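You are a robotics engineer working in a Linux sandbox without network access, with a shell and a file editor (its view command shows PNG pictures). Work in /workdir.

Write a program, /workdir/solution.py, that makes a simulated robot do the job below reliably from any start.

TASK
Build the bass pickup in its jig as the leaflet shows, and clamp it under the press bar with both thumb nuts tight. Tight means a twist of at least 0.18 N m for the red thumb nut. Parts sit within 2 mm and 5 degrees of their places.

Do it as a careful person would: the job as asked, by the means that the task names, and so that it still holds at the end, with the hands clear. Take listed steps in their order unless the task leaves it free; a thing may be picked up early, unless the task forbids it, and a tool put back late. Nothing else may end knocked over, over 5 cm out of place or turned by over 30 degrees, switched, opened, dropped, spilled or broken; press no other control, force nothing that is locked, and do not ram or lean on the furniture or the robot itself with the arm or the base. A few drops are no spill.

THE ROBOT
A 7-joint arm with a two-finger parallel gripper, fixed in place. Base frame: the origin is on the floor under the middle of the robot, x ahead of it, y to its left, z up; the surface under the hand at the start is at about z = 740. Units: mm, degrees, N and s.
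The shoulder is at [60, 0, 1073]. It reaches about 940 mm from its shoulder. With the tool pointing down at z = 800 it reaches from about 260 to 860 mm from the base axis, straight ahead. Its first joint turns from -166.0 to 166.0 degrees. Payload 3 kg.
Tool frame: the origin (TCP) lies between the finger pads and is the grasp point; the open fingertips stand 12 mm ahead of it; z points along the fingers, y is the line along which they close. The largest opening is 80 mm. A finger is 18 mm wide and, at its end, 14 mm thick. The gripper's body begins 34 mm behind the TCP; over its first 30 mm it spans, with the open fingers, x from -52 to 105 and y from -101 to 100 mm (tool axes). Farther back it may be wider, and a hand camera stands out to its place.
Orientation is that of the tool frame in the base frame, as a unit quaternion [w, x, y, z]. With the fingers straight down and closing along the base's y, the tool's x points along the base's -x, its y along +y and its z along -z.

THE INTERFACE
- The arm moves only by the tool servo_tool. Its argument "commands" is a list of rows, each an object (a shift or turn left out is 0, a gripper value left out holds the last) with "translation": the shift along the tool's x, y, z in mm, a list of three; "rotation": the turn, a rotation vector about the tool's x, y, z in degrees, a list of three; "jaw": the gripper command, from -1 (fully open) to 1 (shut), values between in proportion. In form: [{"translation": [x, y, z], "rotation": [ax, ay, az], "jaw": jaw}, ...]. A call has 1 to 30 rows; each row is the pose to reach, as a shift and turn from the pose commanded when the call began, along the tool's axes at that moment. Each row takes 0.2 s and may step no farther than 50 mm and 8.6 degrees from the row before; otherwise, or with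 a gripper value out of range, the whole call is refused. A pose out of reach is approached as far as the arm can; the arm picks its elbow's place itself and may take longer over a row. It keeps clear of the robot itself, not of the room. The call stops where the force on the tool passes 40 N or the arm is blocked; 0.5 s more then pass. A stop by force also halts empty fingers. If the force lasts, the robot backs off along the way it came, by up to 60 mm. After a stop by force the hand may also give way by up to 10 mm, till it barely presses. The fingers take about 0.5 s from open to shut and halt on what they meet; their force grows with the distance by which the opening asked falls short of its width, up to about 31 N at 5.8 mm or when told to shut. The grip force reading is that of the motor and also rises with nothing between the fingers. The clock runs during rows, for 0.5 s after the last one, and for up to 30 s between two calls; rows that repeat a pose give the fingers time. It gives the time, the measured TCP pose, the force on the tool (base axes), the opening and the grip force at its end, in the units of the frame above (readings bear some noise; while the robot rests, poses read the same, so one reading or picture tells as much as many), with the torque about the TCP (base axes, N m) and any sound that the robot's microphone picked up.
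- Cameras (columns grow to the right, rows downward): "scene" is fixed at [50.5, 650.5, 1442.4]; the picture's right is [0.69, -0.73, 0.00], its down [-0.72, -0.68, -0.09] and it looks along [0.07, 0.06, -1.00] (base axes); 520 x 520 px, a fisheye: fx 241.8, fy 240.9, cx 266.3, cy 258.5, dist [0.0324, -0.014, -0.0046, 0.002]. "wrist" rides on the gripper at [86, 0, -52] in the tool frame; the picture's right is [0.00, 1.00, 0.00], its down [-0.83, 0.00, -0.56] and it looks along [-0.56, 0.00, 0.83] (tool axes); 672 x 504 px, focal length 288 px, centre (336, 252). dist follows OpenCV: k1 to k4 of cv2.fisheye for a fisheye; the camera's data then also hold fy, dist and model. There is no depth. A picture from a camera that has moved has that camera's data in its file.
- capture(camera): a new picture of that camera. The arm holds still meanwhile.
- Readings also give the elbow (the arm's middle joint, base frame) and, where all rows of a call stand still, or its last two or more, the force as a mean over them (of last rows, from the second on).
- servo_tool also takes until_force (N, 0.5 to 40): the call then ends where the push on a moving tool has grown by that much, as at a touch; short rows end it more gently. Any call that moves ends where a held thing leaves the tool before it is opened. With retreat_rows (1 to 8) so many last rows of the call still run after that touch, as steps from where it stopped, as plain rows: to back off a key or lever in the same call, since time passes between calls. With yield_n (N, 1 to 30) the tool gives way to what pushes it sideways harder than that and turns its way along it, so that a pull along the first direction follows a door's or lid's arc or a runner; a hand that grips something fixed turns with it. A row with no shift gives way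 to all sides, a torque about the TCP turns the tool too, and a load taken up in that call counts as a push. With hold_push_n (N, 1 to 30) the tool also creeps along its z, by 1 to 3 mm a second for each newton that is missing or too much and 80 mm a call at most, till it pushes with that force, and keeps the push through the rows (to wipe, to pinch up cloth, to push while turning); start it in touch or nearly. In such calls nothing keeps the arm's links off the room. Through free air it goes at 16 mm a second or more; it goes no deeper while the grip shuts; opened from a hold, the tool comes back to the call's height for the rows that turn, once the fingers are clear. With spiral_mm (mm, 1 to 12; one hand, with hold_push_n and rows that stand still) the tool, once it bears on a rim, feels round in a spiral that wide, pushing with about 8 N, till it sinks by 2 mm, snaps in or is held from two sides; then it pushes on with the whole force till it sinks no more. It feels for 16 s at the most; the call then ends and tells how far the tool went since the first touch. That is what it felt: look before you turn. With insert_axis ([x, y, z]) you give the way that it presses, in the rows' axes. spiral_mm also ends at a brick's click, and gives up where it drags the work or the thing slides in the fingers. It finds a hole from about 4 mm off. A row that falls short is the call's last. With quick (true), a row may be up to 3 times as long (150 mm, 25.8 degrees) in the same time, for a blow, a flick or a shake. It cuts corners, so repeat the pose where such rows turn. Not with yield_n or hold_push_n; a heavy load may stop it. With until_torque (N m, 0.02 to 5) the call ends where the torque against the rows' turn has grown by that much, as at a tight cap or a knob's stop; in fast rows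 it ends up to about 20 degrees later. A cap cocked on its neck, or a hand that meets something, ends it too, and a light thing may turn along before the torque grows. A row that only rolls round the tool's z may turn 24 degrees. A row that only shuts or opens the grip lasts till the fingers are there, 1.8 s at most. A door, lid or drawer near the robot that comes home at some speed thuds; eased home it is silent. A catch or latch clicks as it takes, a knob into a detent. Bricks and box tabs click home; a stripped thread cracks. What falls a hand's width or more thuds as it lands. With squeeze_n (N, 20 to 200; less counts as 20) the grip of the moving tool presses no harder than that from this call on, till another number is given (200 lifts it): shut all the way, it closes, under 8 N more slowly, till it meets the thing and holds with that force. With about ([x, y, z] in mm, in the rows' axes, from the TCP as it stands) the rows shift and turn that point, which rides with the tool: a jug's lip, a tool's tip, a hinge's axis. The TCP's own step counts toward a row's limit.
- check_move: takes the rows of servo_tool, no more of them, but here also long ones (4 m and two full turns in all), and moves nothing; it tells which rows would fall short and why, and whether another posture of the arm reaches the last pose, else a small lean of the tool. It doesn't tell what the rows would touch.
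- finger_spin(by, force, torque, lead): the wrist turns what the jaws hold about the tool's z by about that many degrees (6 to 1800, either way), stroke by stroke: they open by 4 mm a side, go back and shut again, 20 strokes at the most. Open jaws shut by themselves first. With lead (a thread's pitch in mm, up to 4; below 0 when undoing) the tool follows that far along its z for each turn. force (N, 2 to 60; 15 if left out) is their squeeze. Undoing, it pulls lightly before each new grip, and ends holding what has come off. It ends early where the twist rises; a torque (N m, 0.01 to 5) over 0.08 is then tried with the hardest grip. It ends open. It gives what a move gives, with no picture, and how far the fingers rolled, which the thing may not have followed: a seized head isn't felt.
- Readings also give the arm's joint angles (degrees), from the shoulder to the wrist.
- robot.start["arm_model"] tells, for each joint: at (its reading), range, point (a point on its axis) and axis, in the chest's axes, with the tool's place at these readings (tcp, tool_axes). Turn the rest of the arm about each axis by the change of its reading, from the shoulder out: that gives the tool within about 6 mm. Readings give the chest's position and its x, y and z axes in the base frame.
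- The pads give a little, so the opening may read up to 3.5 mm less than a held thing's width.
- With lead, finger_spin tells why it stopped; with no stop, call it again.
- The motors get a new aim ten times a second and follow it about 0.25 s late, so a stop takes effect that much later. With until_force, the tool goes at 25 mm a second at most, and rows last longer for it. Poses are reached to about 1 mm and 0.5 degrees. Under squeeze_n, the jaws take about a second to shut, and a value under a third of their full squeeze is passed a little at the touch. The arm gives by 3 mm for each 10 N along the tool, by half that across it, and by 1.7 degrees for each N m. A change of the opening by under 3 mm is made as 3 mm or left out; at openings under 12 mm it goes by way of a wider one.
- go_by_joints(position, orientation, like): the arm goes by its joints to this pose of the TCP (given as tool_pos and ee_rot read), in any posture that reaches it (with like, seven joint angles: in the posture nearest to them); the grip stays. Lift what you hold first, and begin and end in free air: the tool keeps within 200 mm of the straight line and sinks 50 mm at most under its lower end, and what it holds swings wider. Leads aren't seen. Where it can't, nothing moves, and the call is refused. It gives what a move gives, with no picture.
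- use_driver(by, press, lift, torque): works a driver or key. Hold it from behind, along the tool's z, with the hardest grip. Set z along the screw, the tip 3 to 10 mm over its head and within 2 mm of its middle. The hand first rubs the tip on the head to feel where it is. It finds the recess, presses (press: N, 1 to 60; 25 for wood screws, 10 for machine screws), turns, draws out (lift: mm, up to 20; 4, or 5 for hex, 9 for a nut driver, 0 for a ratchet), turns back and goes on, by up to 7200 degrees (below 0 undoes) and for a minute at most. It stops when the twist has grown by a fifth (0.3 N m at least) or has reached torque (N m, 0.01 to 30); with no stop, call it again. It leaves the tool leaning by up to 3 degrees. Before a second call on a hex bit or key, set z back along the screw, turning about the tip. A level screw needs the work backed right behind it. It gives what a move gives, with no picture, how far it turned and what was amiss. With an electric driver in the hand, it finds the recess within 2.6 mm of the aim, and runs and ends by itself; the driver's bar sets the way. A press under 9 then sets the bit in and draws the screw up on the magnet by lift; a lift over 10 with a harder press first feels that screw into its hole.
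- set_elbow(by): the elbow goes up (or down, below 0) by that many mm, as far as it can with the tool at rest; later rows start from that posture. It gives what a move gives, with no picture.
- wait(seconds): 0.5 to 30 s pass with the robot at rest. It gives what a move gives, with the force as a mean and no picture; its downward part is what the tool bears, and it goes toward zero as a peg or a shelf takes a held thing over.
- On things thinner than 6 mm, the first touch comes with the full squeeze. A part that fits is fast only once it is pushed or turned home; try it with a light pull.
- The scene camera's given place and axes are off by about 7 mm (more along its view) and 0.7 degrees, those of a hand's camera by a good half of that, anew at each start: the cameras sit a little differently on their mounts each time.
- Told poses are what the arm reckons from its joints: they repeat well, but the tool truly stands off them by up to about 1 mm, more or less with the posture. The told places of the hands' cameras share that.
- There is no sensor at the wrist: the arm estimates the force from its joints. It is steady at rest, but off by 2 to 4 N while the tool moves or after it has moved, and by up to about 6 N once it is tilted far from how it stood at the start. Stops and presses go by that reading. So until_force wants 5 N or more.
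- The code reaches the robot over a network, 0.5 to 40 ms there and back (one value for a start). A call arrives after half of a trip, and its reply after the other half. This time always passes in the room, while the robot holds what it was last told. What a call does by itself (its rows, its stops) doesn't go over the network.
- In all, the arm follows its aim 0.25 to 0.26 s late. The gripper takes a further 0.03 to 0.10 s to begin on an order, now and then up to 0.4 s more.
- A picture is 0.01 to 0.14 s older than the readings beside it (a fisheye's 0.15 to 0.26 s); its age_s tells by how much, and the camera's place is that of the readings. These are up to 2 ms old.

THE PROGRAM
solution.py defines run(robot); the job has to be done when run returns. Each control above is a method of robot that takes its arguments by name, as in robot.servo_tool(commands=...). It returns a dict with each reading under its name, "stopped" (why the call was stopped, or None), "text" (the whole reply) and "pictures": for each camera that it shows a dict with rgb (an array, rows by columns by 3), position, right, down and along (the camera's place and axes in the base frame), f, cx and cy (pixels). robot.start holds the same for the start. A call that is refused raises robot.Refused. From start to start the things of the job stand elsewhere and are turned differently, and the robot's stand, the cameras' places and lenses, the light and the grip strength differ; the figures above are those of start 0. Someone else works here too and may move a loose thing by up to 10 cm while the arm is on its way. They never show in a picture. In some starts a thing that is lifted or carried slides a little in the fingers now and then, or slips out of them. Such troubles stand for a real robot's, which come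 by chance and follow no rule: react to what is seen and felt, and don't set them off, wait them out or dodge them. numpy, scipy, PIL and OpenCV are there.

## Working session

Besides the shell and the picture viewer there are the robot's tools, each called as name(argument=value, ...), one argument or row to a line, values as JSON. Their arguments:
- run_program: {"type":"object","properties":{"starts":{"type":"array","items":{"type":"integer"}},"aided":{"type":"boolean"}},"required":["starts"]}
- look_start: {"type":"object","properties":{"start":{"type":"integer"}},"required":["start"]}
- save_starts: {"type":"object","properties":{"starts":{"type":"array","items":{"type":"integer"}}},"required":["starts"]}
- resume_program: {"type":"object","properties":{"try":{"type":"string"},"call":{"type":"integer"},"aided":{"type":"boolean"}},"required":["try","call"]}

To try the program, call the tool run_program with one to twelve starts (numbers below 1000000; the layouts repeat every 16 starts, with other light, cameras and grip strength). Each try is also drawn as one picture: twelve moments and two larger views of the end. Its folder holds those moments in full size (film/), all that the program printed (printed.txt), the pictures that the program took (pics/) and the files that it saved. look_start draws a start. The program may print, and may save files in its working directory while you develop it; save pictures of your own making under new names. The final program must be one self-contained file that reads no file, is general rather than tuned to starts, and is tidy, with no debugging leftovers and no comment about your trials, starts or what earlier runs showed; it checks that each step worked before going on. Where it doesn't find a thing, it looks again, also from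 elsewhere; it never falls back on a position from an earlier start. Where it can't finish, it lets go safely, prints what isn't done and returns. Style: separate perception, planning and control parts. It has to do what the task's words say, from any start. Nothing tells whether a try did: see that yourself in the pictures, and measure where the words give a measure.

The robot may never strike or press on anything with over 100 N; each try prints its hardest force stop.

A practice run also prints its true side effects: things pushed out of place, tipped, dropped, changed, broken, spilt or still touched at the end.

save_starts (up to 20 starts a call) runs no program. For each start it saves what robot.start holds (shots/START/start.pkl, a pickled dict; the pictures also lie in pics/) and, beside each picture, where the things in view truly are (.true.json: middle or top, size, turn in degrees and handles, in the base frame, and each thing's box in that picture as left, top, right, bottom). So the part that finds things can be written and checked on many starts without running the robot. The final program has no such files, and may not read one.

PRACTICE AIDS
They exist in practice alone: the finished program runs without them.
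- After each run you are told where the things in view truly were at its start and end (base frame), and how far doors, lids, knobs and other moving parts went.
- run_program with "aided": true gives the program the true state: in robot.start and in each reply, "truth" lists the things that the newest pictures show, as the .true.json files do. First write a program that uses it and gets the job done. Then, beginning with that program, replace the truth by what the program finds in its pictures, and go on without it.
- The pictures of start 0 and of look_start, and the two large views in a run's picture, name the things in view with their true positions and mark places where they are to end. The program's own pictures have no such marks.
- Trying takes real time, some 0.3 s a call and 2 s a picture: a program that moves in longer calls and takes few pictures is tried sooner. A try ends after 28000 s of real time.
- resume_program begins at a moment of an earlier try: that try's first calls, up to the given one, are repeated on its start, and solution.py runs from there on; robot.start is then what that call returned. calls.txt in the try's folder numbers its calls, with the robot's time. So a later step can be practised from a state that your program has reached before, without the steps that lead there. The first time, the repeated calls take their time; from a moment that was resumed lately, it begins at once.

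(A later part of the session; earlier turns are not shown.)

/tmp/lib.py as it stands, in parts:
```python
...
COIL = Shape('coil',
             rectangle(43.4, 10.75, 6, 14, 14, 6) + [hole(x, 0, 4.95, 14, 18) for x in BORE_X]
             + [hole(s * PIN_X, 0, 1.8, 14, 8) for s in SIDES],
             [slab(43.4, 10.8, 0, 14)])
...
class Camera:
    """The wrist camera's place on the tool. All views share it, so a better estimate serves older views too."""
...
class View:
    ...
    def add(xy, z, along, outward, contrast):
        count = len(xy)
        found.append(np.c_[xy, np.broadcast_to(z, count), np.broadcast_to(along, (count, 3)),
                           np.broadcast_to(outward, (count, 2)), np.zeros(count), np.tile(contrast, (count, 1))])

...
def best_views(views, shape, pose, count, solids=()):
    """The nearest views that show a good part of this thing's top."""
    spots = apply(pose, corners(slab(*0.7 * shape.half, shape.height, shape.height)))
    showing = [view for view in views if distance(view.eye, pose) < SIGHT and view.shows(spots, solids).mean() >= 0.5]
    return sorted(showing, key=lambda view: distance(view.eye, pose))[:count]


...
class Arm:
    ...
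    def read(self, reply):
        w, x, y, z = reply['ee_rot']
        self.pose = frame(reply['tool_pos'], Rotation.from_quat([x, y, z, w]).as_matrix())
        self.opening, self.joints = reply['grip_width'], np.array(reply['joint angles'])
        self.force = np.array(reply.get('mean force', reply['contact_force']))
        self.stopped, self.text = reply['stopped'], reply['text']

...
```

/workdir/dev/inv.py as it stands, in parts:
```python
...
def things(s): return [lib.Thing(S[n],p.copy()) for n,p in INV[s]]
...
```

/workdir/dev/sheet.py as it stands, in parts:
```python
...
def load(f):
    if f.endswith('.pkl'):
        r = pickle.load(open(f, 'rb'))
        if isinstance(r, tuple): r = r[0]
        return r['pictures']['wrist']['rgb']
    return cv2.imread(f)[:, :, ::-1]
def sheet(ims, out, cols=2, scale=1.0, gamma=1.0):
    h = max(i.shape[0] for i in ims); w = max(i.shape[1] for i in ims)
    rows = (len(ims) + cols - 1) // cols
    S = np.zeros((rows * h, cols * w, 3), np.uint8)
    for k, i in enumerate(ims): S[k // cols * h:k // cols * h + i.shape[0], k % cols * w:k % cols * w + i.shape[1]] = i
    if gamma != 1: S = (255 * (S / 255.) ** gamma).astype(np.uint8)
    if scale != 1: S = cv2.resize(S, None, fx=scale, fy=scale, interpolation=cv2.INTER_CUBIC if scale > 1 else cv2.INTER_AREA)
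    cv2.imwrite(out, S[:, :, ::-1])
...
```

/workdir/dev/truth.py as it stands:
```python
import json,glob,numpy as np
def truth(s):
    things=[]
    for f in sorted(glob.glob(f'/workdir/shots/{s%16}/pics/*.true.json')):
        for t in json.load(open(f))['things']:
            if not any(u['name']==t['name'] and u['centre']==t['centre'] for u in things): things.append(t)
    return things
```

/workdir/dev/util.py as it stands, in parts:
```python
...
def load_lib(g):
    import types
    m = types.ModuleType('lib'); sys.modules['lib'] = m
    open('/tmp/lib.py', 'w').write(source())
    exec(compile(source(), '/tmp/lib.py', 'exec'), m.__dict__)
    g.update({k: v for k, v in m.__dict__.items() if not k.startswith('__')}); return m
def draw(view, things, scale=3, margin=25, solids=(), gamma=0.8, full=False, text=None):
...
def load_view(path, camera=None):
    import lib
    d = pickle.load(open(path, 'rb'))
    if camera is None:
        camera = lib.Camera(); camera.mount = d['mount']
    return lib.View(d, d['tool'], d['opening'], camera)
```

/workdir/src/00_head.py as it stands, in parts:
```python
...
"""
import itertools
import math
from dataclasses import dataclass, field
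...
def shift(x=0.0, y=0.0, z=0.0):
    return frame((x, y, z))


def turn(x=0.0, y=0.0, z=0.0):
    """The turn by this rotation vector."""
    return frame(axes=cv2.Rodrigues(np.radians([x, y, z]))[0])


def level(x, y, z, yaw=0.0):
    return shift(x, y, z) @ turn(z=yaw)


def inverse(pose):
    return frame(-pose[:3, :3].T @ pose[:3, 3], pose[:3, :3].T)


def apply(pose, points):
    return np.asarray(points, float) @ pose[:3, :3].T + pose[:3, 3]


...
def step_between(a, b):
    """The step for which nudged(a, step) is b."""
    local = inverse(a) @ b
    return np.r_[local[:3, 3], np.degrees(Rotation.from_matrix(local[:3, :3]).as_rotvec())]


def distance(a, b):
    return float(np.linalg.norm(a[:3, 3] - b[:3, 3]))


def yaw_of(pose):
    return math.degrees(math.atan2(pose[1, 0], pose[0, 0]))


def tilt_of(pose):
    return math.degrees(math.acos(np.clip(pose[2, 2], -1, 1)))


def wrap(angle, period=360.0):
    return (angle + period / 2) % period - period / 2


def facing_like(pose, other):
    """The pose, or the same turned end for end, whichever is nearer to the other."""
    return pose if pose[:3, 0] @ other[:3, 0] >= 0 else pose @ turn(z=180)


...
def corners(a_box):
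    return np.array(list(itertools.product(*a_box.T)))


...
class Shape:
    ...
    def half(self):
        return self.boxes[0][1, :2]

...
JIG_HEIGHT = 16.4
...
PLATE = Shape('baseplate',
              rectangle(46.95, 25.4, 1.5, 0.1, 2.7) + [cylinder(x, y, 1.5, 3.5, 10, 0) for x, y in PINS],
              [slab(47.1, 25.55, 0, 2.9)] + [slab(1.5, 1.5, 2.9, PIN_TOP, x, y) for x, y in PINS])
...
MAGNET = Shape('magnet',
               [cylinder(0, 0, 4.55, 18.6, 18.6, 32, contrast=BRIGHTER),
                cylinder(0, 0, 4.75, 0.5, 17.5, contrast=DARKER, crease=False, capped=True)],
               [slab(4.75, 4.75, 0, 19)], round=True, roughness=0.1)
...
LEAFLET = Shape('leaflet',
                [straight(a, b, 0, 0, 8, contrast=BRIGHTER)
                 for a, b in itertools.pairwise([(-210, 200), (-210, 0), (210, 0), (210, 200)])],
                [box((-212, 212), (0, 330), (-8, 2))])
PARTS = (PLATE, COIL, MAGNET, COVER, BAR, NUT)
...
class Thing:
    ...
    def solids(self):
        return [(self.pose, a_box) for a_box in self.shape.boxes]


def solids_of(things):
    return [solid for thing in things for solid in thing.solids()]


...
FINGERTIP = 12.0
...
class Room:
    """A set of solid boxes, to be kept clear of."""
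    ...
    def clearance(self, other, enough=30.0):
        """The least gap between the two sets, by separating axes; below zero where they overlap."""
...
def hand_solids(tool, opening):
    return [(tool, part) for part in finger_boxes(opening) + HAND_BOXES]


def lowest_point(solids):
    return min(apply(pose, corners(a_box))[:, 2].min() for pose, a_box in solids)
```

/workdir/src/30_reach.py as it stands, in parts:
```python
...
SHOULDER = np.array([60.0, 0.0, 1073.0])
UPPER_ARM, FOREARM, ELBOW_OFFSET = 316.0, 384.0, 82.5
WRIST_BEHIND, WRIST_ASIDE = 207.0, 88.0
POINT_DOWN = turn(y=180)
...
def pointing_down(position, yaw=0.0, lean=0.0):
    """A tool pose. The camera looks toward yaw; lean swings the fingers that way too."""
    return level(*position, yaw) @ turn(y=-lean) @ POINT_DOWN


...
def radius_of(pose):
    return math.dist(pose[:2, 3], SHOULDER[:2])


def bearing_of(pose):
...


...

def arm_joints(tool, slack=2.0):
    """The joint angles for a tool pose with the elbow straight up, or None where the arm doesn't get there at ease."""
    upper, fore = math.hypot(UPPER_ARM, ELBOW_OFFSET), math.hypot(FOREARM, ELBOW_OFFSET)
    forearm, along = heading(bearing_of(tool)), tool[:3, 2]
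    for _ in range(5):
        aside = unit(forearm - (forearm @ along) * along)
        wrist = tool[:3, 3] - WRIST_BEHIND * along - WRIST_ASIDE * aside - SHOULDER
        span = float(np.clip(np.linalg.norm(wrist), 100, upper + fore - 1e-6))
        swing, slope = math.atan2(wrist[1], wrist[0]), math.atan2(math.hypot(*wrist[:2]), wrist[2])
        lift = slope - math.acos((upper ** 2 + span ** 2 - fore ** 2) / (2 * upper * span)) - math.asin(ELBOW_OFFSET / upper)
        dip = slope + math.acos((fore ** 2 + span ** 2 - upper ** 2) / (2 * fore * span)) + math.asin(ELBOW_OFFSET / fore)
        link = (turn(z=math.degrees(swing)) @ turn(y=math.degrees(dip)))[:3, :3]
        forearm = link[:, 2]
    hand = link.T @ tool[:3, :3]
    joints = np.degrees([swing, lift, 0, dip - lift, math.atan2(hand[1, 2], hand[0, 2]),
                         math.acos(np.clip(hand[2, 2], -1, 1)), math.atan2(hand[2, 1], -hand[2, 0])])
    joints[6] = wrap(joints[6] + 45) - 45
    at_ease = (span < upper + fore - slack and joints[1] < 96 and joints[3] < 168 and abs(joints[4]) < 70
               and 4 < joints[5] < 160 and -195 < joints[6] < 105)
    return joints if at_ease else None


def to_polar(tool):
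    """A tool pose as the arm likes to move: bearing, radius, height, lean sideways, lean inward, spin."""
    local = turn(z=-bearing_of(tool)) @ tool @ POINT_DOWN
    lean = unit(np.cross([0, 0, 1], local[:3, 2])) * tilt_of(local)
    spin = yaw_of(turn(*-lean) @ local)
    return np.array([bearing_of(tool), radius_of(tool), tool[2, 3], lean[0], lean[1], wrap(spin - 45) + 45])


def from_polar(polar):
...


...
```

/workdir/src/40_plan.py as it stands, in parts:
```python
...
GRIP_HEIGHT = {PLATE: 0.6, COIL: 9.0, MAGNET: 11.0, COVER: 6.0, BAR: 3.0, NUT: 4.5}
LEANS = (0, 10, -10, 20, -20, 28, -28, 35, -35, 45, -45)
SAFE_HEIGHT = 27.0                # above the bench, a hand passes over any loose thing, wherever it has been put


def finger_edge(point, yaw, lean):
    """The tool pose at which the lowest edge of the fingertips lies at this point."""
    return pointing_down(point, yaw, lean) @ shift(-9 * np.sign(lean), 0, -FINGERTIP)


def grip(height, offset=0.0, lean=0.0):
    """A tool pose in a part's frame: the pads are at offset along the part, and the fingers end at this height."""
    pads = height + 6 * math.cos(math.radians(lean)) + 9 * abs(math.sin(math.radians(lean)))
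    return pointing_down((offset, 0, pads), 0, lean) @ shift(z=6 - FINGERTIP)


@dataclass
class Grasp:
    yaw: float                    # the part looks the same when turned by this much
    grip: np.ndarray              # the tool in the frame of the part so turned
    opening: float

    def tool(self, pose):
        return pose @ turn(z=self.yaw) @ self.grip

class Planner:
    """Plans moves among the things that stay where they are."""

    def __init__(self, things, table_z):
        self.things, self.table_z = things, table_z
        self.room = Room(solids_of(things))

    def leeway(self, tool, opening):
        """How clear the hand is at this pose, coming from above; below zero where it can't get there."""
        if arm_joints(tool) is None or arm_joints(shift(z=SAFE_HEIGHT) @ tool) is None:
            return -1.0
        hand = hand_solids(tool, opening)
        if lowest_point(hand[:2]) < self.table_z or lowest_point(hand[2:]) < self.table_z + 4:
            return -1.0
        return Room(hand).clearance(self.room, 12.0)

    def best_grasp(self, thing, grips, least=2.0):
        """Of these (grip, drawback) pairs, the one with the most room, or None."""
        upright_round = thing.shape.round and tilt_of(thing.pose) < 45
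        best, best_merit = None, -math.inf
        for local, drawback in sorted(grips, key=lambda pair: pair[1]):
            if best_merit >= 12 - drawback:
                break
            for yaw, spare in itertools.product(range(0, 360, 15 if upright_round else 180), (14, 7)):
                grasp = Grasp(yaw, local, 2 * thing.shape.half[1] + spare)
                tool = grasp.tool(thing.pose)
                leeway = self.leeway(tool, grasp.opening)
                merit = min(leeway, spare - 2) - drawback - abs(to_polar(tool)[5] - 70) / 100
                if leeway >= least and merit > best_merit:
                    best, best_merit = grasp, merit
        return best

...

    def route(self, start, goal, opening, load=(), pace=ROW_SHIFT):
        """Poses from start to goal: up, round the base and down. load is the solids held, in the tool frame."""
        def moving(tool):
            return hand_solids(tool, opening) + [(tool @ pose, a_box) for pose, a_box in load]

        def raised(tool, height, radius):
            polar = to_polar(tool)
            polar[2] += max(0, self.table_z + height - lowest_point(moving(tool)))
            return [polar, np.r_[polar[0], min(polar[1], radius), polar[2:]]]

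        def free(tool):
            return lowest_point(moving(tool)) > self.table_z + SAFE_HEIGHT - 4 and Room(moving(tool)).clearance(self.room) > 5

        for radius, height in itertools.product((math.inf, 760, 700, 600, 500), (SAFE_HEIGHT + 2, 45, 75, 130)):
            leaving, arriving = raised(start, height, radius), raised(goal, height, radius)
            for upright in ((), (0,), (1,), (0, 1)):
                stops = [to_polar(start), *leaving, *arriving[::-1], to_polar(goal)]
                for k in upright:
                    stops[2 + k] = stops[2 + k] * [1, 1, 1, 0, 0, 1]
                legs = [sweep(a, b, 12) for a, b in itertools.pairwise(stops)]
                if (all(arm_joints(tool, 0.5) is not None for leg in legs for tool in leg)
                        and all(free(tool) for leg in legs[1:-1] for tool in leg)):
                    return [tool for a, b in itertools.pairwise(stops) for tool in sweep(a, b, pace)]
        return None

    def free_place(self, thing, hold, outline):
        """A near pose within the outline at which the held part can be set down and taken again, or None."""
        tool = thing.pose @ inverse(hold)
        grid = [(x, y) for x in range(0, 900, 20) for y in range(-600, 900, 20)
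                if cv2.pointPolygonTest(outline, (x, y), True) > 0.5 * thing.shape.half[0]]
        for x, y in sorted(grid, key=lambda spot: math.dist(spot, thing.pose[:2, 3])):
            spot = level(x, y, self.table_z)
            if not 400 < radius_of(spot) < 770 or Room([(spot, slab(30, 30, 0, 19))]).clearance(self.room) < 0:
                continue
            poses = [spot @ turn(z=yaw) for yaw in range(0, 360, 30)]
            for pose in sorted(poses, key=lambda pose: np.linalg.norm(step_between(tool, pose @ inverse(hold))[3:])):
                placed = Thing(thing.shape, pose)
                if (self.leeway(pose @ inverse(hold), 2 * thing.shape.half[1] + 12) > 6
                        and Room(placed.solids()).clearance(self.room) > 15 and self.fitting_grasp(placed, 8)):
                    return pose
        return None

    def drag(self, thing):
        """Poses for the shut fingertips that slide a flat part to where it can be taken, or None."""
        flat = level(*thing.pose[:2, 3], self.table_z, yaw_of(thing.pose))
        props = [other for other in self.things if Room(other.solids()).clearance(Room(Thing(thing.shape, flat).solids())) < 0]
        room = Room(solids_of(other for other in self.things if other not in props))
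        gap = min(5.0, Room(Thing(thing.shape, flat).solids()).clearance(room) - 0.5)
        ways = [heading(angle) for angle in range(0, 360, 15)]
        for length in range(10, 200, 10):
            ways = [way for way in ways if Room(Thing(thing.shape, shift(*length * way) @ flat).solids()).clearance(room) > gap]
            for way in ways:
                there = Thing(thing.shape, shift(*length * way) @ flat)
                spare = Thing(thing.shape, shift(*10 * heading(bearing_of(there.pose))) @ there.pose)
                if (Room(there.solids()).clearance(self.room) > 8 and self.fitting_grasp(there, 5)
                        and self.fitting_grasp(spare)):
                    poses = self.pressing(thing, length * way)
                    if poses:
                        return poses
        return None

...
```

```bash
cd /workdir; cp src/30_reach.py /tmp/old_reach.py; python3 - <<'E'
s=open('src/30_reach.py').read()
a=s.index("def arm_joints"); b=s.index("def to_polar")
s=s[:a]+'''def arm_joints(tool, slack=2.0):
    """The joint angles for a tool pose with the elbow straight up, or None where the arm doesn't get there at ease."""
    upper, fore = math.hypot(UPPER_ARM, ELBOW_OFFSET), math.hypot(FOREARM, ELBOW_OFFSET)
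    along, forearm = tool[:3, 2], turn(z=bearing_of(tool)) @ turn(y=90)
    for _ in range(6):
        x, y, z = along @ forearm[:3, :3]
        twist = math.atan(y / (x + math.copysign(0.01, x)))
        bend = math.atan2(x * math.cos(twist) + y * math.sin(twist), z)
        hand = forearm @ turn(z=math.degrees(twist)) @ turn(y=math.degrees(bend))
        wrist = tool[:3, 3] - WRIST_BEHIND * along + WRIST_ASIDE * hand[:3, 0] - SHOULDER
        span = min(max(math.hypot(*wrist), 100), upper + fore - 1e-6)
        swing, slope = math.atan2(wrist[1], wrist[0]), math.atan2(math.hypot(*wrist[:2]), wrist[2])
        lift = slope - math.acos((upper ** 2 + span ** 2 - fore ** 2) / (2 * upper * span)) - math.asin(ELBOW_OFFSET / upper)
        dip = slope + math.acos((fore ** 2 + span ** 2 - upper ** 2) / (2 * fore * span)) + math.asin(ELBOW_OFFSET / fore)
        forearm = turn(z=math.degrees(swing)) @ turn(y=math.degrees(dip))
    joints = np.r_[np.degrees([swing, lift, 0, dip - lift, twist, bend]), wrap(yaw_of(inverse(hand) @ tool) + 45) - 45]
    at_ease = (span < upper + fore - slack and joints[1] < 96 and joints[3] < 171 and abs(joints[4]) < 65
               and -28 < joints[5] < 160 and -195 < joints[6] < 105)
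    return joints if at_ease else None


'''+s[b:]
open('src/30_reach.py','w').write(s)

s=open('src/40_plan.py').read()
a=s.index("def grip("); b=s.index("@dataclass\nclass Grasp")
s=s[:a]+'''def grip(shape, height, offset=0.0, lean=0.0, roll=0.0, spare=14.0):
    """A grasp across a part, at offset along it, whose fingers end at this height over its foot."""
    opening = 2 * shape.half[1] + spare
    tool = shift(offset) @ turn(x=roll) @ pointing_down((0, 0, 0), 0, lean) @ shift(z=6 - FINGERTIP)
    return Grasp(shift(z=height - lowest_point(hand_solids(tool, opening)[:2])) @ tool, opening)


'''+s[b:]
a=s.index("@dataclass\nclass Grasp"); b=s.index("class Planner")
g='''@dataclass
class Grasp:
    tool: np.ndarray              # in the part's frame
    opening: float


'''
s=s[:a]+s[b:]
s=s.replace("def finger_edge",g+"def finger_edge")
a=s.index("    def best_grasp"); b=s.index("    def route")
s=s[:a]+'''    def best_grasp(self, thing, choices, least=2.0):
        """Of these (drawback, grasp) pairs, each turned every way that the part allows, the roomiest, or None."""
        yaws = range(0, 360, 15 if thing.shape.round and tilt_of(thing.pose) < 45 else 180)
        best, best_merit = None, -math.inf
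        for drawback, grasp in sorted(choices, key=lambda choice: choice[0]):
            if best_merit >= ROOMY - drawback - 1:
                break
            for tool in (turn(z=yaw) @ grasp.tool for yaw in yaws):
                leeway = self.leeway(thing.pose @ tool, grasp.opening)
                merit = leeway - drawback - abs(to_polar(thing.pose @ tool)[5] - 70) / 150
                if leeway >= least and merit > best_merit:
                    best, best_merit = Grasp(tool, grasp.opening), merit
        return best

    def fitting_grasp(self, thing, least=2.0):
        """An upright grasp near the middle, as fitting the part needs it, or None."""
        shape = thing.shape
        choices = [(abs(x) + (14 - spare) / 2, grip(shape, GRIP_HEIGHT[shape], x, spare=spare))
                   for x in (0, -3, 3) for spare in (14, 7)]
        return self.best_grasp(thing, choices, least) if tilt_of(thing.pose) < 3 else None

    def moving_grasp(self, thing):
        """Any grasp that is good enough to carry the part elsewhere, or None."""
        shape = thing.shape
        if shape is PLATE:
            heights, leans, rolls = (-1.5 if tilt_of(thing.pose) > 3 else GRIP_HEIGHT[PLATE],), (0,), (0,)
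        elif shape.round:
            heights, leans, rolls = (2.5, 7.0), LEANS, (0,)
        else:
            most = math.degrees((shape.height - 6) / (2 * shape.half[1] + 22))
            heights, leans, rolls = (1.5,), LEANS, (0, -most / 2, most / 2, -most, most)
        offsets = (0, -4, 4) if shape.round else np.linspace(-1, 1, 7) * min(shape.half[0] - 12, 50)
        choices = [(abs(x) / (1 if shape.round else 8) + abs(lean) / 4 + abs(roll) / 3 + (14 - spare) / 2,
                    grip(shape, height, x, lean, roll, spare))
                   for height, x, lean, roll, spare in itertools.product(heights, offsets, leans, rolls, (14, 7))]
        return self.best_grasp(thing, choices)

'''+s[b:]
s=s.replace("self.room, 12.0)","self.room, ROOMY)")
s=s.replace("SAFE_HEIGHT = 27.0","ROOMY = 9.0                       # a wider gap than this is no better\nSAFE_HEIGHT = 27.0")
s=s.replace('''                placed = Thing(thing.shape, pose)
                if (self.leeway(pose @ inverse(hold), 2 * thing.shape.half[1] + 12) > 6
''','''                pose = shift(z=max(0, self.table_z + 0.3 - lowest_point(hand_solids(pose @ inverse(hold), opening)))) @ pose
                placed = Thing(thing.shape, pose)
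                if (self.leeway(pose @ inverse(hold), opening) > 6
''').replace('''        tool = thing.pose @ inverse(hold)
''','''        tool, opening = thing.pose @ inverse(hold), 2 * thing.shape.half[1] + 10
''')
a=s.index("    def drag(")
s=s[:a]+'''    def slides(self, thing):
        """The ways along which a flat part can slide over the bench, as lists of shifts, the shortest first."""
        def gap(things, move):
            flat = Thing(thing.shape, level(*thing.pose[:2, 3] + move, self.table_z, yaw_of(thing.pose)))
            return Room(flat.solids()[:1]).clearance(things)

        room = Room(solids_of(other for other in self.things if gap(Room(other.solids()), 0) > -1))
        least = min(5.0, gap(room, 0) - 0.5)
        steps = [step for step in itertools.product((-8, 0, 8), repeat=2) if any(step)]
        queue, reached = [(0.0, [(0, 0)], None)], set()
        while queue:
            cost, way, last = heapq.heappop(queue)
            if way[-1] not in reached and cost < 350:
                reached.add(way[-1])
                beside = gap(room, way[-1])
                if beside > least:
                    if gap(self.room, way[-1]) > 8:
                        yield np.array(way, float)
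                    for step in steps:
                        more = math.hypot(*step) + max(0, 12 - beside) + 6 * (step != last)
                        heapq.heappush(queue, (cost + more, way + [(way[-1][0] + step[0], way[-1][1] + step[1])], step))

    def drag(self, thing):
        """Poses for the shut fingertips that slide a flat part to where it can be taken, or None."""
        for way in self.slides(thing):
            there = level(*thing.pose[:2, 3] + way[-1], self.table_z, yaw_of(thing.pose))
            if len(way) > 2 and radius_of(there) < 775 and self.fitting_grasp(Thing(thing.shape, there), 6):
                poses = self.pressing(thing, way)
                if poses:
                    return poses
        return None

    def pressing(self, thing, way):
        """Poses for the shut fingertips on a part's top as it slides that way, with the least lean, or None."""
        offsets = (0,) if thing.shape.round else np.array([0, -0.3, 0.3, -0.55, 0.55]) * thing.shape.half[0]
        for lean, x, yaw in itertools.product(LEANS, offsets, (0, 180, 45, -45, 135, 90)):
            points = apply(thing.pose, (x, 0, thing.shape.height)) + np.pad(way, ((0, 0), (0, 1)))
            poses = [finger_edge(point, bearing_of(thing.pose) + yaw, lean) for point in points]
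            if all(self.leeway(shift(z=-1) @ tool, 0) > 2 for tool in poses):
                return poses
        return None
'''
open('src/40_plan.py','w').write(s)
s=open('src/00_head.py').read()
s=s.replace("import itertools\n","import heapq\nimport itertools\n")
open('src/00_head.py','w').write(s)
E
cat > dev/t11.py <<'E'
import sys; sys.path.insert(0,'dev')
from util import *; m=load_lib(globals()); import inv, time
np.set_printoptions(precision=0,suppress=True,linewidth=200)
old=dict(m.__dict__); exec(open('/tmp/old_reach.py').read(),old)
if len(sys.argv)<2:
  for p in ([10,600,760,0,0,70],[10,600,760,10,15,170],[50,800,760,20,-20,-60],[0,330,760,0,0,70],[0,740,760,0,-35,0]): print(old['arm_joints'](from_polar(np.array(p,float))),arm_joints(from_polar(np.array(p,float))))
for s in (range(16) if len(sys.argv)<2 else map(int,sys.argv[1:])):
    ts=inv.things(s); jig=ts[0].pose; tz=jig[2,3]-JIG_HEIGHT; t0=time.time(); msg=''
    outline=cv2.convexHull(np.vstack([apply(t.pose,corners(t.shape.boxes[0]))[:,:2] for t in ts if t.shape is not LEAFLET]).astype(np.float32))
    jig=facing_like(jig,turn(z=bearing_of(jig)+45))
    for shape in PARTS:
        while (c:=[t for t in ts if t.shape is shape]):
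            P={t:Planner([o for o in ts if o is not t],tz) for t in c}
            G={t:P[t].fitting_grasp(t) for t in c}
            th=min(c,key=lambda t:G[t] is None); p=P[th]; g=G[th]
            over=jig@shift(z=50)@grip(shape,5).tool
            if g is None:
                g=p.moving_grasp(th); d=p.drag(th) if shape is not MAGNET and not g else None
                msg+=f'\n   {shape.name} r{radius_of(th.pose):.0f}'
                if g:
                    tool=th.pose@g.tool; hold=inverse(g.tool); pl=p.free_place(th,hold,outline)
                    msg+=f' shift[{g.tool[:3,3]} {step_between(POINT_DOWN,turn(z=-yaw_of(g.tool@POINT_DOWN))@g.tool)[3:5]} lee {p.leeway(tool,g.opening):.0f}/{g.opening:.0f} {p.route(over,tool,g.opening) is not None}'
                    if pl is not None: msg+=f' to r{radius_of(pl):.0f} d{distance(pl,th.pose):.0f} {p.route(tool,pl@g.tool,10,[(hold,b) for b in shape.boxes]) is not None}]'
                    else: msg+=' NOPLACE]'
                if d: msg+=f' drag[{len(d)} {distance(d[0],d[-1]):.0f} {to_polar(d[0])[3:]} {Planner(ts,tz).route(over,d[0],0) is not None}]'
                if not g and not d: msg+=' NONE'
            else:
                tool=th.pose@g.tool
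                if p.route(over,tool,g.opening) is None or p.route(tool,over,g.opening,[(inverse(g.tool),b) for b in shape.boxes]) is None: msg+=f'\n   {shape.name} NOROUTE'
            ts.remove(th)
    print(s,'%.0fs'%(time.time()-t0),msg,flush=True)
E
(python3 dev/t8.py 0 > /tmp/a0 2>&1 &  python3 dev/t8.py 1 > /tmp/a1 2>&1; wait); cat /tmp/a0 /tmp/a1 | grep ':\|\[\|<'; python3 dev/t11.py
```

```text
2 31  [baseplate d0 tilt 9] <baseplate tilt 8 q0.91>
4 39  baseplate:2(0.90/0.73 vs 0.26/0.38)
6 33  magnet:9(0.74/0.84 vs 0.40/0.77)
10 40  baseplate:2(0.86/0.87 vs 0.29/0.44) magnet:9(0.77/0.68 vs 0.52/0.65)
12 41  baseplate:2(0.62/0.89 vs 0.32/0.37) [baseplate d2 tilt 15] <baseplate tilt 13 q0.89>
14 39  [baseplate d1 tilt 7] <baseplate tilt 6 q0.91>
5 39  baseplate:2(0.84/0.80 vs 0.37/0.41)
9 34  baseplate:2(0.61/0.96 vs 0.26/0.60) [baseplate d2 tilt 8] <baseplate tilt 7 q0.96>
[ 10.  38.   0. 114.   0.  28. -70.] [ 10.  38.   0. 114.   0.  28. -70.]
[   8.   44.    0.  100.   12.   52. -181.] [   8.   44.    0.  100.   12.   52. -181.]
[48. 65.  0. 68. 39. 33. 28.] [48. 65.  0. 68. 39. 33. 28.]
None [ -0.  16.   0. 165.  -0.  -1. -70.]
None [ 0. 55.  0. 99. -0. -9.  0.]
0 5s 
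   baseplate r841 drag[11 84 [ -0. -20.  -0.] True]
   magnet r838 shift[[-1. -2. 22.] [  0. -28.] lee 7/24 True to r762 d76 True]
1 3s 
   press bar r807 shift[[-0.  1. 17.] [6. 0.] lee 9/50 True to r769 d45 True]
2 4s 
   baseplate r667 shift[[12.  0. 11.] [0. 0.] lee 9/65 True to r616 d59 True]
   coil r700 shift[[13.  0. 16.] [ 0. 20.] lee 3/36 True to r752 d128 True]
   cover r818 shift[[-0.  1. 20.] [ 8. -0.] lee 9/63 True to r766 d78 True]
   press bar r835 shift[[-18.   0.  15.] [  0. -10.] lee 9/50 True to r764 d71 True]
3 4s 
   coil r817 shift[[-10.   1.  16.] [5. 0.] lee 9/36 True to r768 d53 True]
   magnet r849 shift[[-2. -2. 22.] [  0. -28.] lee 9/24 True to r764 d85 True]
   cover r813 shift[[-0.  1. 20.] [ 8. -0.] lee 9/63 True to r768 d45 True]
4 4s 
   coil r857 NONE
   magnet r832 shift[[-2. -1. 17.] [ -0. -20.] lee 9/24 True to r677 d184 True]
   cover r838 shift[[12.  1. 21.] [ 8. 10.] lee 9/63 True to r768 d83 True]
5 4s 
   magnet r839 shift[[-2. -1. 17.] [  0. -20.] lee 9/24 True to r762 d142 True]
   thumb nut r835 shift[[-1. -2. 17.] [ -0. -20.] lee 9/40 True to r757 d87 True]
6 4s 
   coil r842 shift[[-33.  -1.  19.] [ -6. -20.] lee 4/36 True to r725 d186 True]
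   magnet r805 shift[[-1.  0. 16.] [  0. -10.] lee 9/24 True to r766 d73 True]
   cover r859 shift[[-25.   1.  22.] [  8. -20.] lee 9/63 True to r766 d99 True]
7 4s 
   coil r811 shift[[-1.  0. 15.] [  0. -10.] lee 8/36 True to r764 d120 True]
   magnet r844 shift[[-1. -2. 17.] [ -0. -20.] lee 9/24 True to r764 d93 True]
   magnet r821 shift[[-1. -1. 16.] [ -0. -10.] lee 9/24 True to r764 d59 True]
   press bar r820 drag[6 47 [  0. -10.   0.] True]
8 4s 
   coil r792 shift[[-21.   1.  19.] [11. -0.] lee 7/36 True to r616 d187 True]
9 4s 
   baseplate r707 shift[[35.  0. 11.] [0. 0.] lee 6/65 True to r653 d55 True]
   coil r876 shift[[-33.   1.  21.] [ 11. -20.] lee 8/36 True to r768 d108 True]
   cover r858 drag[15 113 [  0. -28.   0.] True]
10 5s 
   coil r711 shift[[21. -1. 19.] [-11.  -0.] lee 9/36 True to r702 d14 True]
   magnet r787 shift[[-1. -2. 17.] [  0. -20.] lee 9/24 True to r762 d33 True]
11 7s 
   baseplate r850 drag[8 79 [  0. -20.   1.] True]
   magnet r646 NONE
12 5s 
   baseplate r640 drag[4 34 [ 0. -0. 45.] True]
   coil r535 shift[[-21.   0.  14.] [0. 0.] lee 9/36 True to r528 d9 True]
   coil r862 shift[[-13.   1.  19.] [  6. -20.] lee 9/36 True to r768 d96 True]
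   press bar r693 drag[13 96 [-0. -0. -0.] True]
13 5s 
   coil r775 NONE
   cover r832 shift[[-1. -1. 21.] [ -8. -10.] lee 9/63 True to r708 d143 True]
14 3s 
   baseplate r506 shift[[-0.  0. 11.] [0. 0.] lee 9/65 True to r483 d23 True]
   magnet r815 shift[[-0. -1. 16.] [  0. -10.] lee 9/24 True to r766 d58 True]
   cover r801 shift[[-0.  0. 17.] [ 4. -0.] lee 9/63 True to r767 d35 True]
   thumb nut r885 shift[[-3. -2. 22.] [ 0. 35.] lee 9/40 True to r766 d158 True]
15 4s 
```

```bash
cd /workdir; python3 - <<'E'
s=open('src/40_plan.py').read()
a=s.index("    def fitting_grasp"); b=s.index("    def route")
s=s[:a]+'''    def fitting_grasp(self, thing, least=2.0):
        return self.best_grasp(thing, fitting_grips(thing.shape), least) if tilt_of(thing.pose) < 3 else None

    def moving_grasp(self, thing, least=2.0):
        return self.best_grasp(thing, moving_grips(thing.shape, tilt_of(thing.pose) > 3), least)

'''+s[b:]
s=s.replace('''class Planner:''','''@functools.cache
def fitting_grips(shape):
    """(drawback, grasp) pairs that are upright and near the middle, as fitting the part needs them."""
    return [(abs(x) + (14 - spare) / 2, grip(shape, GRIP_HEIGHT[shape], x, spare=spare))
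            for x in (0, -3, 3) for spare in (14, 7)]


@functools.cache
def moving_grips(shape, propped):
    """(drawback, grasp) pairs that are good enough to carry the part elsewhere."""
    if shape is PLATE:
        heights, leans, rolls = (-1.5 if propped else GRIP_HEIGHT[PLATE],), (0,), (0,)
    elif shape.round:
        heights, leans, rolls = (2.5, 7.0, shape.height - 5), LEANS, (0,)
    else:
        most = math.degrees((shape.height - 6) / (2 * shape.half[1] + 22))
        heights, leans, rolls = (1.5,), LEANS, (0, -most / 2, most / 2, -most, most)
    offsets = (0, -4, 4) if shape.round else np.linspace(-1, 1, 7) * min(shape.half[0] - 12, 50)
    choices = [(abs(x) / (1 if shape.round else 8) + abs(lean) / 4 + abs(roll) / 3 + (14 - spare) / 2 + height / 8,
                grip(shape, height, x, lean, roll, spare))
               for height, x, lean, roll, spare in itertools.product(heights, offsets, leans, rolls, (14, 7))]
    return [choice for choice in choices if apply(choice[1].tool, (0, 0, 6))[2] < max(shape.height + 1.5, 8)]


class Planner:''')
a=s.index("    def drag("); b=s.index("    def pressing(")
s=s[:a]+'''    def drag(self, thing):
        """Poses for the shut fingertips that slide a flat part to where it can be taken, or None."""
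        ways = [way for way in self.slides(thing) if len(way) > 1]
        for grasp_at, farthest, some in ((self.fitting_grasp, 775, ways), (self.moving_grasp, 840, ways[:80])):
            for way in some:
                there = Thing(thing.shape, level(*thing.pose[:2, 3] + way[-1], self.table_z, yaw_of(thing.pose)))
                poses = radius_of(there.pose) < farthest and grasp_at(there, 5) and self.pressing(thing, way)
                if poses:
                    return poses
        return None

'''+s[b:]
open('src/40_plan.py','w').write(s)
s=open('src/00_head.py').read()
s=s.replace("import heapq\n","import functools\nimport heapq\n")
open('src/00_head.py','w').write(s)
E
python3 dev/t11.py 4 11 13 0 9 12
```

```text
4 4s 
   coil r857 drag[3 23 [ -1. -20.  -2.] True]
   magnet r832 shift[[-2. -1. 17.] [ -0. -20.] lee 9/24 True to r677 d184 True]
   cover r838 shift[[12.  1. 21.] [ 8. 10.] lee 9/63 True to r768 d83 True]
11 8s 
   baseplate r850 drag[8 79 [  0. -20.   1.] True]
   magnet r646 NONE
13 19s 
   coil r775 drag[3 18 [ -0.  -0. -45.] True]
   cover r832 shift[[-1. -1. 21.] [ -8. -10.] lee 9/63 True to r708 d143 True]
0 6s 
   baseplate r841 drag[11 84 [ -0. -20.  -0.] True]
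   magnet r838 shift[[-1. -2. 22.] [  0. -28.] lee 7/24 True to r762 d76 True]
9 5s 
   baseplate r707 shift[[35.  0. 11.] [0. 0.] lee 6/65 True to r653 d55 True]
   coil r876 shift[[-33.   1.  21.] [ 11. -20.] lee 7/29 True to r768 d108 True]
   cover r858 drag[15 113 [  0. -28.   0.] True]
12 5s 
   baseplate r640 drag[4 34 [ 0. -0. 45.] True]
   coil r535 shift[[-21.   0.  14.] [0. 0.] lee 9/36 True to r528 d9 True]
   coil r862 shift[[-13.   1.  19.] [  6. -20.] lee 9/36 True to r768 d96 True]
   press bar r693 drag[13 96 [-0. -0. -0.] True]
```

```bash
cd /workdir; cat > dev/t12.py <<'E'
import sys; sys.path.insert(0,'dev')
from util import *; m=load_lib(globals()); import inv, time
np.set_printoptions(precision=1,suppress=True,linewidth=200)
ts=inv.things(11); jig=ts[0].pose; tz=jig[2,3]-JIG_HEIGHT
th=min([t for t in ts if t.shape is MAGNET],key=lambda t:abs(radius_of(t.pose)-646))
print((inverse(jig)@th.pose)[:3,3])
ts=[t for t in ts if t.shape not in (PLATE,COIL,MAGNET)]
for o in [None]+ts:
    p=Planner([t for t in ts if t is not o],tz); g=p.moving_grasp(th,0); print(o and o.shape.name, g and (p.leeway(th.pose@g.tool,g.opening),g.tool[:3,3],g.opening))
cal=pickle.load(open('dev/cal16.pkl','rb'));cam=Camera(); cam.mount=cal[11][0]; vs=[load_view(f,cam) for f in sorted(glob.glob(f'runs/00[56]_start11/v_s*.pkl'))]
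sheet([draw(v,[(MAGNET,th.pose)],3,60) for v in best_views(vs,MAGNET,th.pose,3)],'view/a.png',3)
E
python3 dev/t12.py
```

```text
[-91.1 -51.7 -16.4]
None (1.991988033056189, array([ 0., -0., 26.]), np.float64(23.5))
jig (9.0, array([-0. , -0. , 14.5]), np.float64(23.5))
leaflet (1.991988033056189, array([ 0., -0., 26.]), np.float64(23.5))
magnet holder (1.991988033056189, array([ 0., -0., 26.]), np.float64(23.5))
cover (1.991988033056189, array([ 0., -0., 26.]), np.float64(23.5))
press bar (6.747880574649201, array([ 0., -0., 26.]), np.float64(23.5))
plate rest (1.991988033056189, array([ 0., -0., 26.]), np.float64(23.5))
thumb nut (1.991988033056189, array([ 0., -0., 26.]), np.float64(23.5))
thumb nut (1.991988033056189, array([ 0., -0., 26.]), np.float64(23.5))
```

View /workdir/view/a.png

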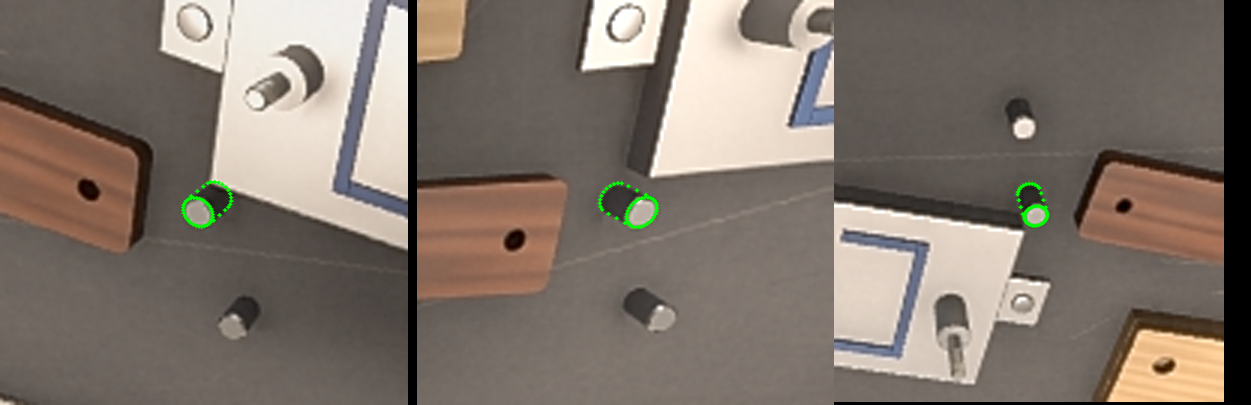

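```bash
cd /workdir; grep -h "q " runs/007_start8/printed.txt runs/008_start8/printed.txt | cut -c1-150 | head -50
```

```text
plate q 0.51 0.59 a-guess [-0.75  0.2  -0.07] b-a [-0.87 -0.37 -0.1  -0.   -0.    0.13] settle 1 open 50.0 moved [0.19 0.05 0.  ] F [0.08 0.77 0.9 ]
   in hand q 0.72 [-0.38  0.66 -0.39 -0.04  0.81  0.06] hold [ 1.23  0.09 13.26] open 50.0
   hover jq 0.86/0.34 [-0.29  0.06 -0.36 -0.02] hq 0.62 [ 0.12  0.12 -0.16] err [-0.78  0.52 -0.18  0.01 -0.12  0.07]
   hover jq 0.89/0.34 [-0.13 -0.04 -0.06 -0.01] hq 0.58 [ 0.14  0.1  -0.19] err [ 0.46 -0.06 -0.35  0.04 -0.09  0.07]
   hover jq 0.85/0.34 [-0.09 -0.06 -0.08 -0.02] hq 0.61 [ 0.12  0.12 -0.16] err [ 0.42 -0.1   0.09  0.01 -0.11  0.08]
   hover jq 0.86/0.34 [-0.08 -0.15 -0.16  0.06] hq 0.61 [ 0.11  0.12 -0.17] err [-0.17  0.46  0.12 -0.2   0.01 -0.34]
   hover jq 0.89/0.34 [-0.06  0.13  0.08  0.02] hq 0.60 [ 0.13  0.11 -0.19] err [ 0.02 -0.3  -0.02 -0.36  0.03  0.1 ]
   seated q 0.97 [ 0.66  0.11 -1.33  0.25 -0.15 -0.18]
coil0 q 0.82 0.84 a-guess [-0.92  0.12 -0.14] b-a [-0.31 -0.22 -0.44  0.    0.   -0.14] settle 3 open 20.8 moved [-0.38 -0.15  0.5 ] F [1.21 0.24 1.02
   in hand q 0.87 [ 0.27  0.83 -0.16  0.19  0.33  0.25] hold [ 0.52  0.18 20.73] open 20.8
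   hover jq 0.84/0.27 [-0.19  0.09 -0.3  -0.  ] hq 0.91 [ 0.16  0.04 -0.11] err [ 0.09  0.46  0.04 -0.17  0.39  0.44]
   hover jq 0.90/0.26 [-0.14  0.09  0.04 -0.02] hq 0.90 [ 0.16  0.05 -0.11] err [ 0.25 -0.52  0.18 -0.1  -0.19 -0.04]
   hover jq 0.79/0.28 [-0.15  0.15 -0.07 -0.02] hq 0.90 [ 0.16  0.06 -0.11] err [-0.26  0.04  0.06 -0.09 -0.18 -0.04]
   hover jq 0.90/0.28 [-0.12  0.15 -0.09 -0.01] hq 0.90 [ 0.18  0.06 -0.12] err [-0.16  0.11  0.16 -0.18  0.38 -0.03]
   seated q 0.89 [ 0.51 -0.4  -0.39  0.14  0.24 -0.16]
coil1 q 0.88 0.77 a-guess [-0.61  0.35 -0.13] b-a [-0.56 -0.12 -0.44  0.    0.    0.1 ] settle 3 open 20.8 moved [ 0.09 -0.05  0.3 ] F [1.25 0.58 1.28
   in hand q 0.92 [ 0.18  0.07 -0.16  0.2   0.28  0.04] hold [ 0.23  0.24 21.93] open 20.8
   hover jq 0.99/0.26 [-0.09 -0.16 -0.18 -0.03] hq 0.89 [ 0.14  0.02 -0.1 ] err [-0.42  0.25 -0.35 -0.06 -0.15  0.07]
   hover jq 0.99/0.26 [-0.1  -0.19 -0.14 -0.03] hq 0.89 [ 0.13  0.03 -0.11] err [-0.42  0.21 -0.3  -0.08 -0.14  0.08]
   hover jq 0.99/0.28 [-0.   -0.05 -0.14  0.01] hq 0.88 [ 0.16  0.02 -0.13] err [ 0.76 -0.54  0.22 -0.08  0.35  0.13]
   hover jq 0.99/0.27 [ 0.02  0.13 -0.14 -0.03] hq 0.91 [ 0.15  0.04 -0.12] err [-0.32  0.32  0.4  -0.08 -0.14  0.07]
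   hover jq 0.99/0.27 [-0.23 -0.09  0.15  0.  ] hq 0.90 [ 0.13  0.02 -0.1 ] err [-0.25  0.32 -0.52 -0.08 -0.15  0.1 ]
   seated q 0.90 [ 0.18 -0.21 -0.25  0.16  0.14  0.02]
mag0 q 0.69 0.65 a-guess [-0.95 -0.68 -0.04] b-a [-0.42  0.03 -0.08 -0.   -0.    0.  ] settle 2 open 8.4 moved [-0.  -0.  -0.2] F [-0.13  1.05  0.67]
   in hand q 0.55 [ 0.19  0.04  0.03  0.02 -0.11  0.  ] hold [ 0.14  0.15 23.29] open 8.4
   hover jq 0.99/0.25 [-0.23  0.06 -0.19  0.04] hq 0.46 [ 0.1  -0.02  0.04] err [-0.54  0.25 -0.84 -0.01  0.15 -0.18]
   hover jq 0.99/0.25 [-0.07  0.21 -0.03  0.08] hq 0.52 [ 0.05 -0.05  0.03] err [ 0.45  0.38  0.03  0.16 -0.34  0.35]
   hover jq 0.93/0.25 [-0.14  0.03 -0.15  0.  ] hq 0.49 [0.05 0.01 0.03] err [ 0.09 -0.8   0.   -0.01  0.15 -0.22]
   hover jq 0.92/0.25 [-0.03  0.16 -0.17  0.01] hq 0.47 [ 0.07 -0.08  0.04] err [-0.01  0.23  0.07 -0.01  0.14 -0.21]
   seated q 0.67 [ 0.2  -0.03  0.23  0.05 -0.2   0.  ]
mag1 q 0.70 0.65 a-guess [-1.49 -0.23 -0.02] b-a [-0.85  0.24 -0.15 -0.   -0.    0.  ] settle 3 open 8.4 moved [0.1 0.  0.1] F [1.79 0.66 0.74]
   in hand q 0.73 [ 0.92 -0.13  0.23 -0.06  0.71  0.  ] hold [-0.84  0.36 22.84] open 8.4
   hover jq 0.99/0.28 [0.07 0.15 0.09 0.1 ] hq 0.70 [ 0.02 -0.03  0.03] err [-0.25  0.17 -0.32  0.07  0.01  0.37]
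   hover jq 0.93/0.28 [0.06 0.06 0.04 0.07] hq 0.69 [0.04 0.   0.03] err [-0.17  0.15 -0.47  0.08  0.03 -0.15]
   seated q 0.64 [ 0.25 -0.47  0.4   0.22 -0.17 -0.  ]
mag2 q 0.67 0.69 a-guess [-0.66 -1.03 -0.05] b-a [-0.64 -0.02 -0.12  0.   -0.    0.  ] settle 3 open 8.0 moved [-0.1  0.   0. ] F [1.07 0.93 0.41]
   in hand q 0.76 [ 1.06 -0.29  0.24 -0.1   0.68  0.  ] hold [-0.29  0.39 22.92] open 8.0
   hover jq 0.90/0.38 [-0.05 -0.04 -0.09 -0.01] hq 0.74 [ 0.04 -0.05  0.03] err [-0.59  0.11  0.2   0.04 -0.07  0.26]
   hover jq 0.94/0.34 [-0.09  0.12 -0.14 -0.02] hq 0.75 [ 0.04 -0.03  0.04] err [ 0.47  0.26  0.04  0.03 -0.07  0.24]
   hover jq 0.94/0.34 [-0.14  0.1  -0.08  0.01] hq 0.76 [ 0.05 -0.03  0.04] err [ 0.41  0.23  0.19  0.04 -0.06 -0.28]
   hover jq 0.95/0.38 [ 0.04 -0.08  0.01  0.02] hq 0.77 [ 0.06 -0.04  0.03] err [-0.61  0.06  0.3   0.04 -0.05 -0.28]
   hover jq 0.95/0.39 [-0.08  0.06  0.1  -0.04] hq 0.76 [ 0.05 -0.04  0.03] err [-0.58  0.07 -0.72 -0.04 -0.13  0.23]
   seated q 0.62 [ 0.05 -0.09 -0.11 -0.02 -0.06 -0.  ]
mag3 q 0.77 0.78 a-guess [-0.46  0.02 -0.01] b-a [-0.23  0.1  -0.05 -0.   -0.    0.  ] settle 3 open 8.2 moved [0. 0. 0.] F [ 1.03  0.5  -0.46]
   in hand q 0.86 [ 0.28 -0.14  0.01 -0.11 -0.33 -0.  ] hold [-0.27  0.15 23.35] open 8.0
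   hover 0 jq 0.66 hq 0.79 [-0.46 -0.16  0.26  0.1   0.12  0.07]
   seated q 0.67 [-0.38 -0.22 -0.5   0.06 -0.31 -0.  ]
mag4 q 0.76 0.70 a-guess [-1.27  0.14 -0.01] b-a [-0.13 -0.32 -0.01  0.   -0.   -0.  ] settle 3 open 8.0 moved [-0.  -0.  -0.1] F [0.47 0.7  0.96]
   in hand q 0.65 [ 0.53  0.55  0.08  0.03 -0.16  0.  ] hold [-0.48 -0.27 22.43] open 8.0
   hover 2 jq 0.96 hq 0.75 [0.26 0.62 0.16 0.14 0.03 0.  ]
```

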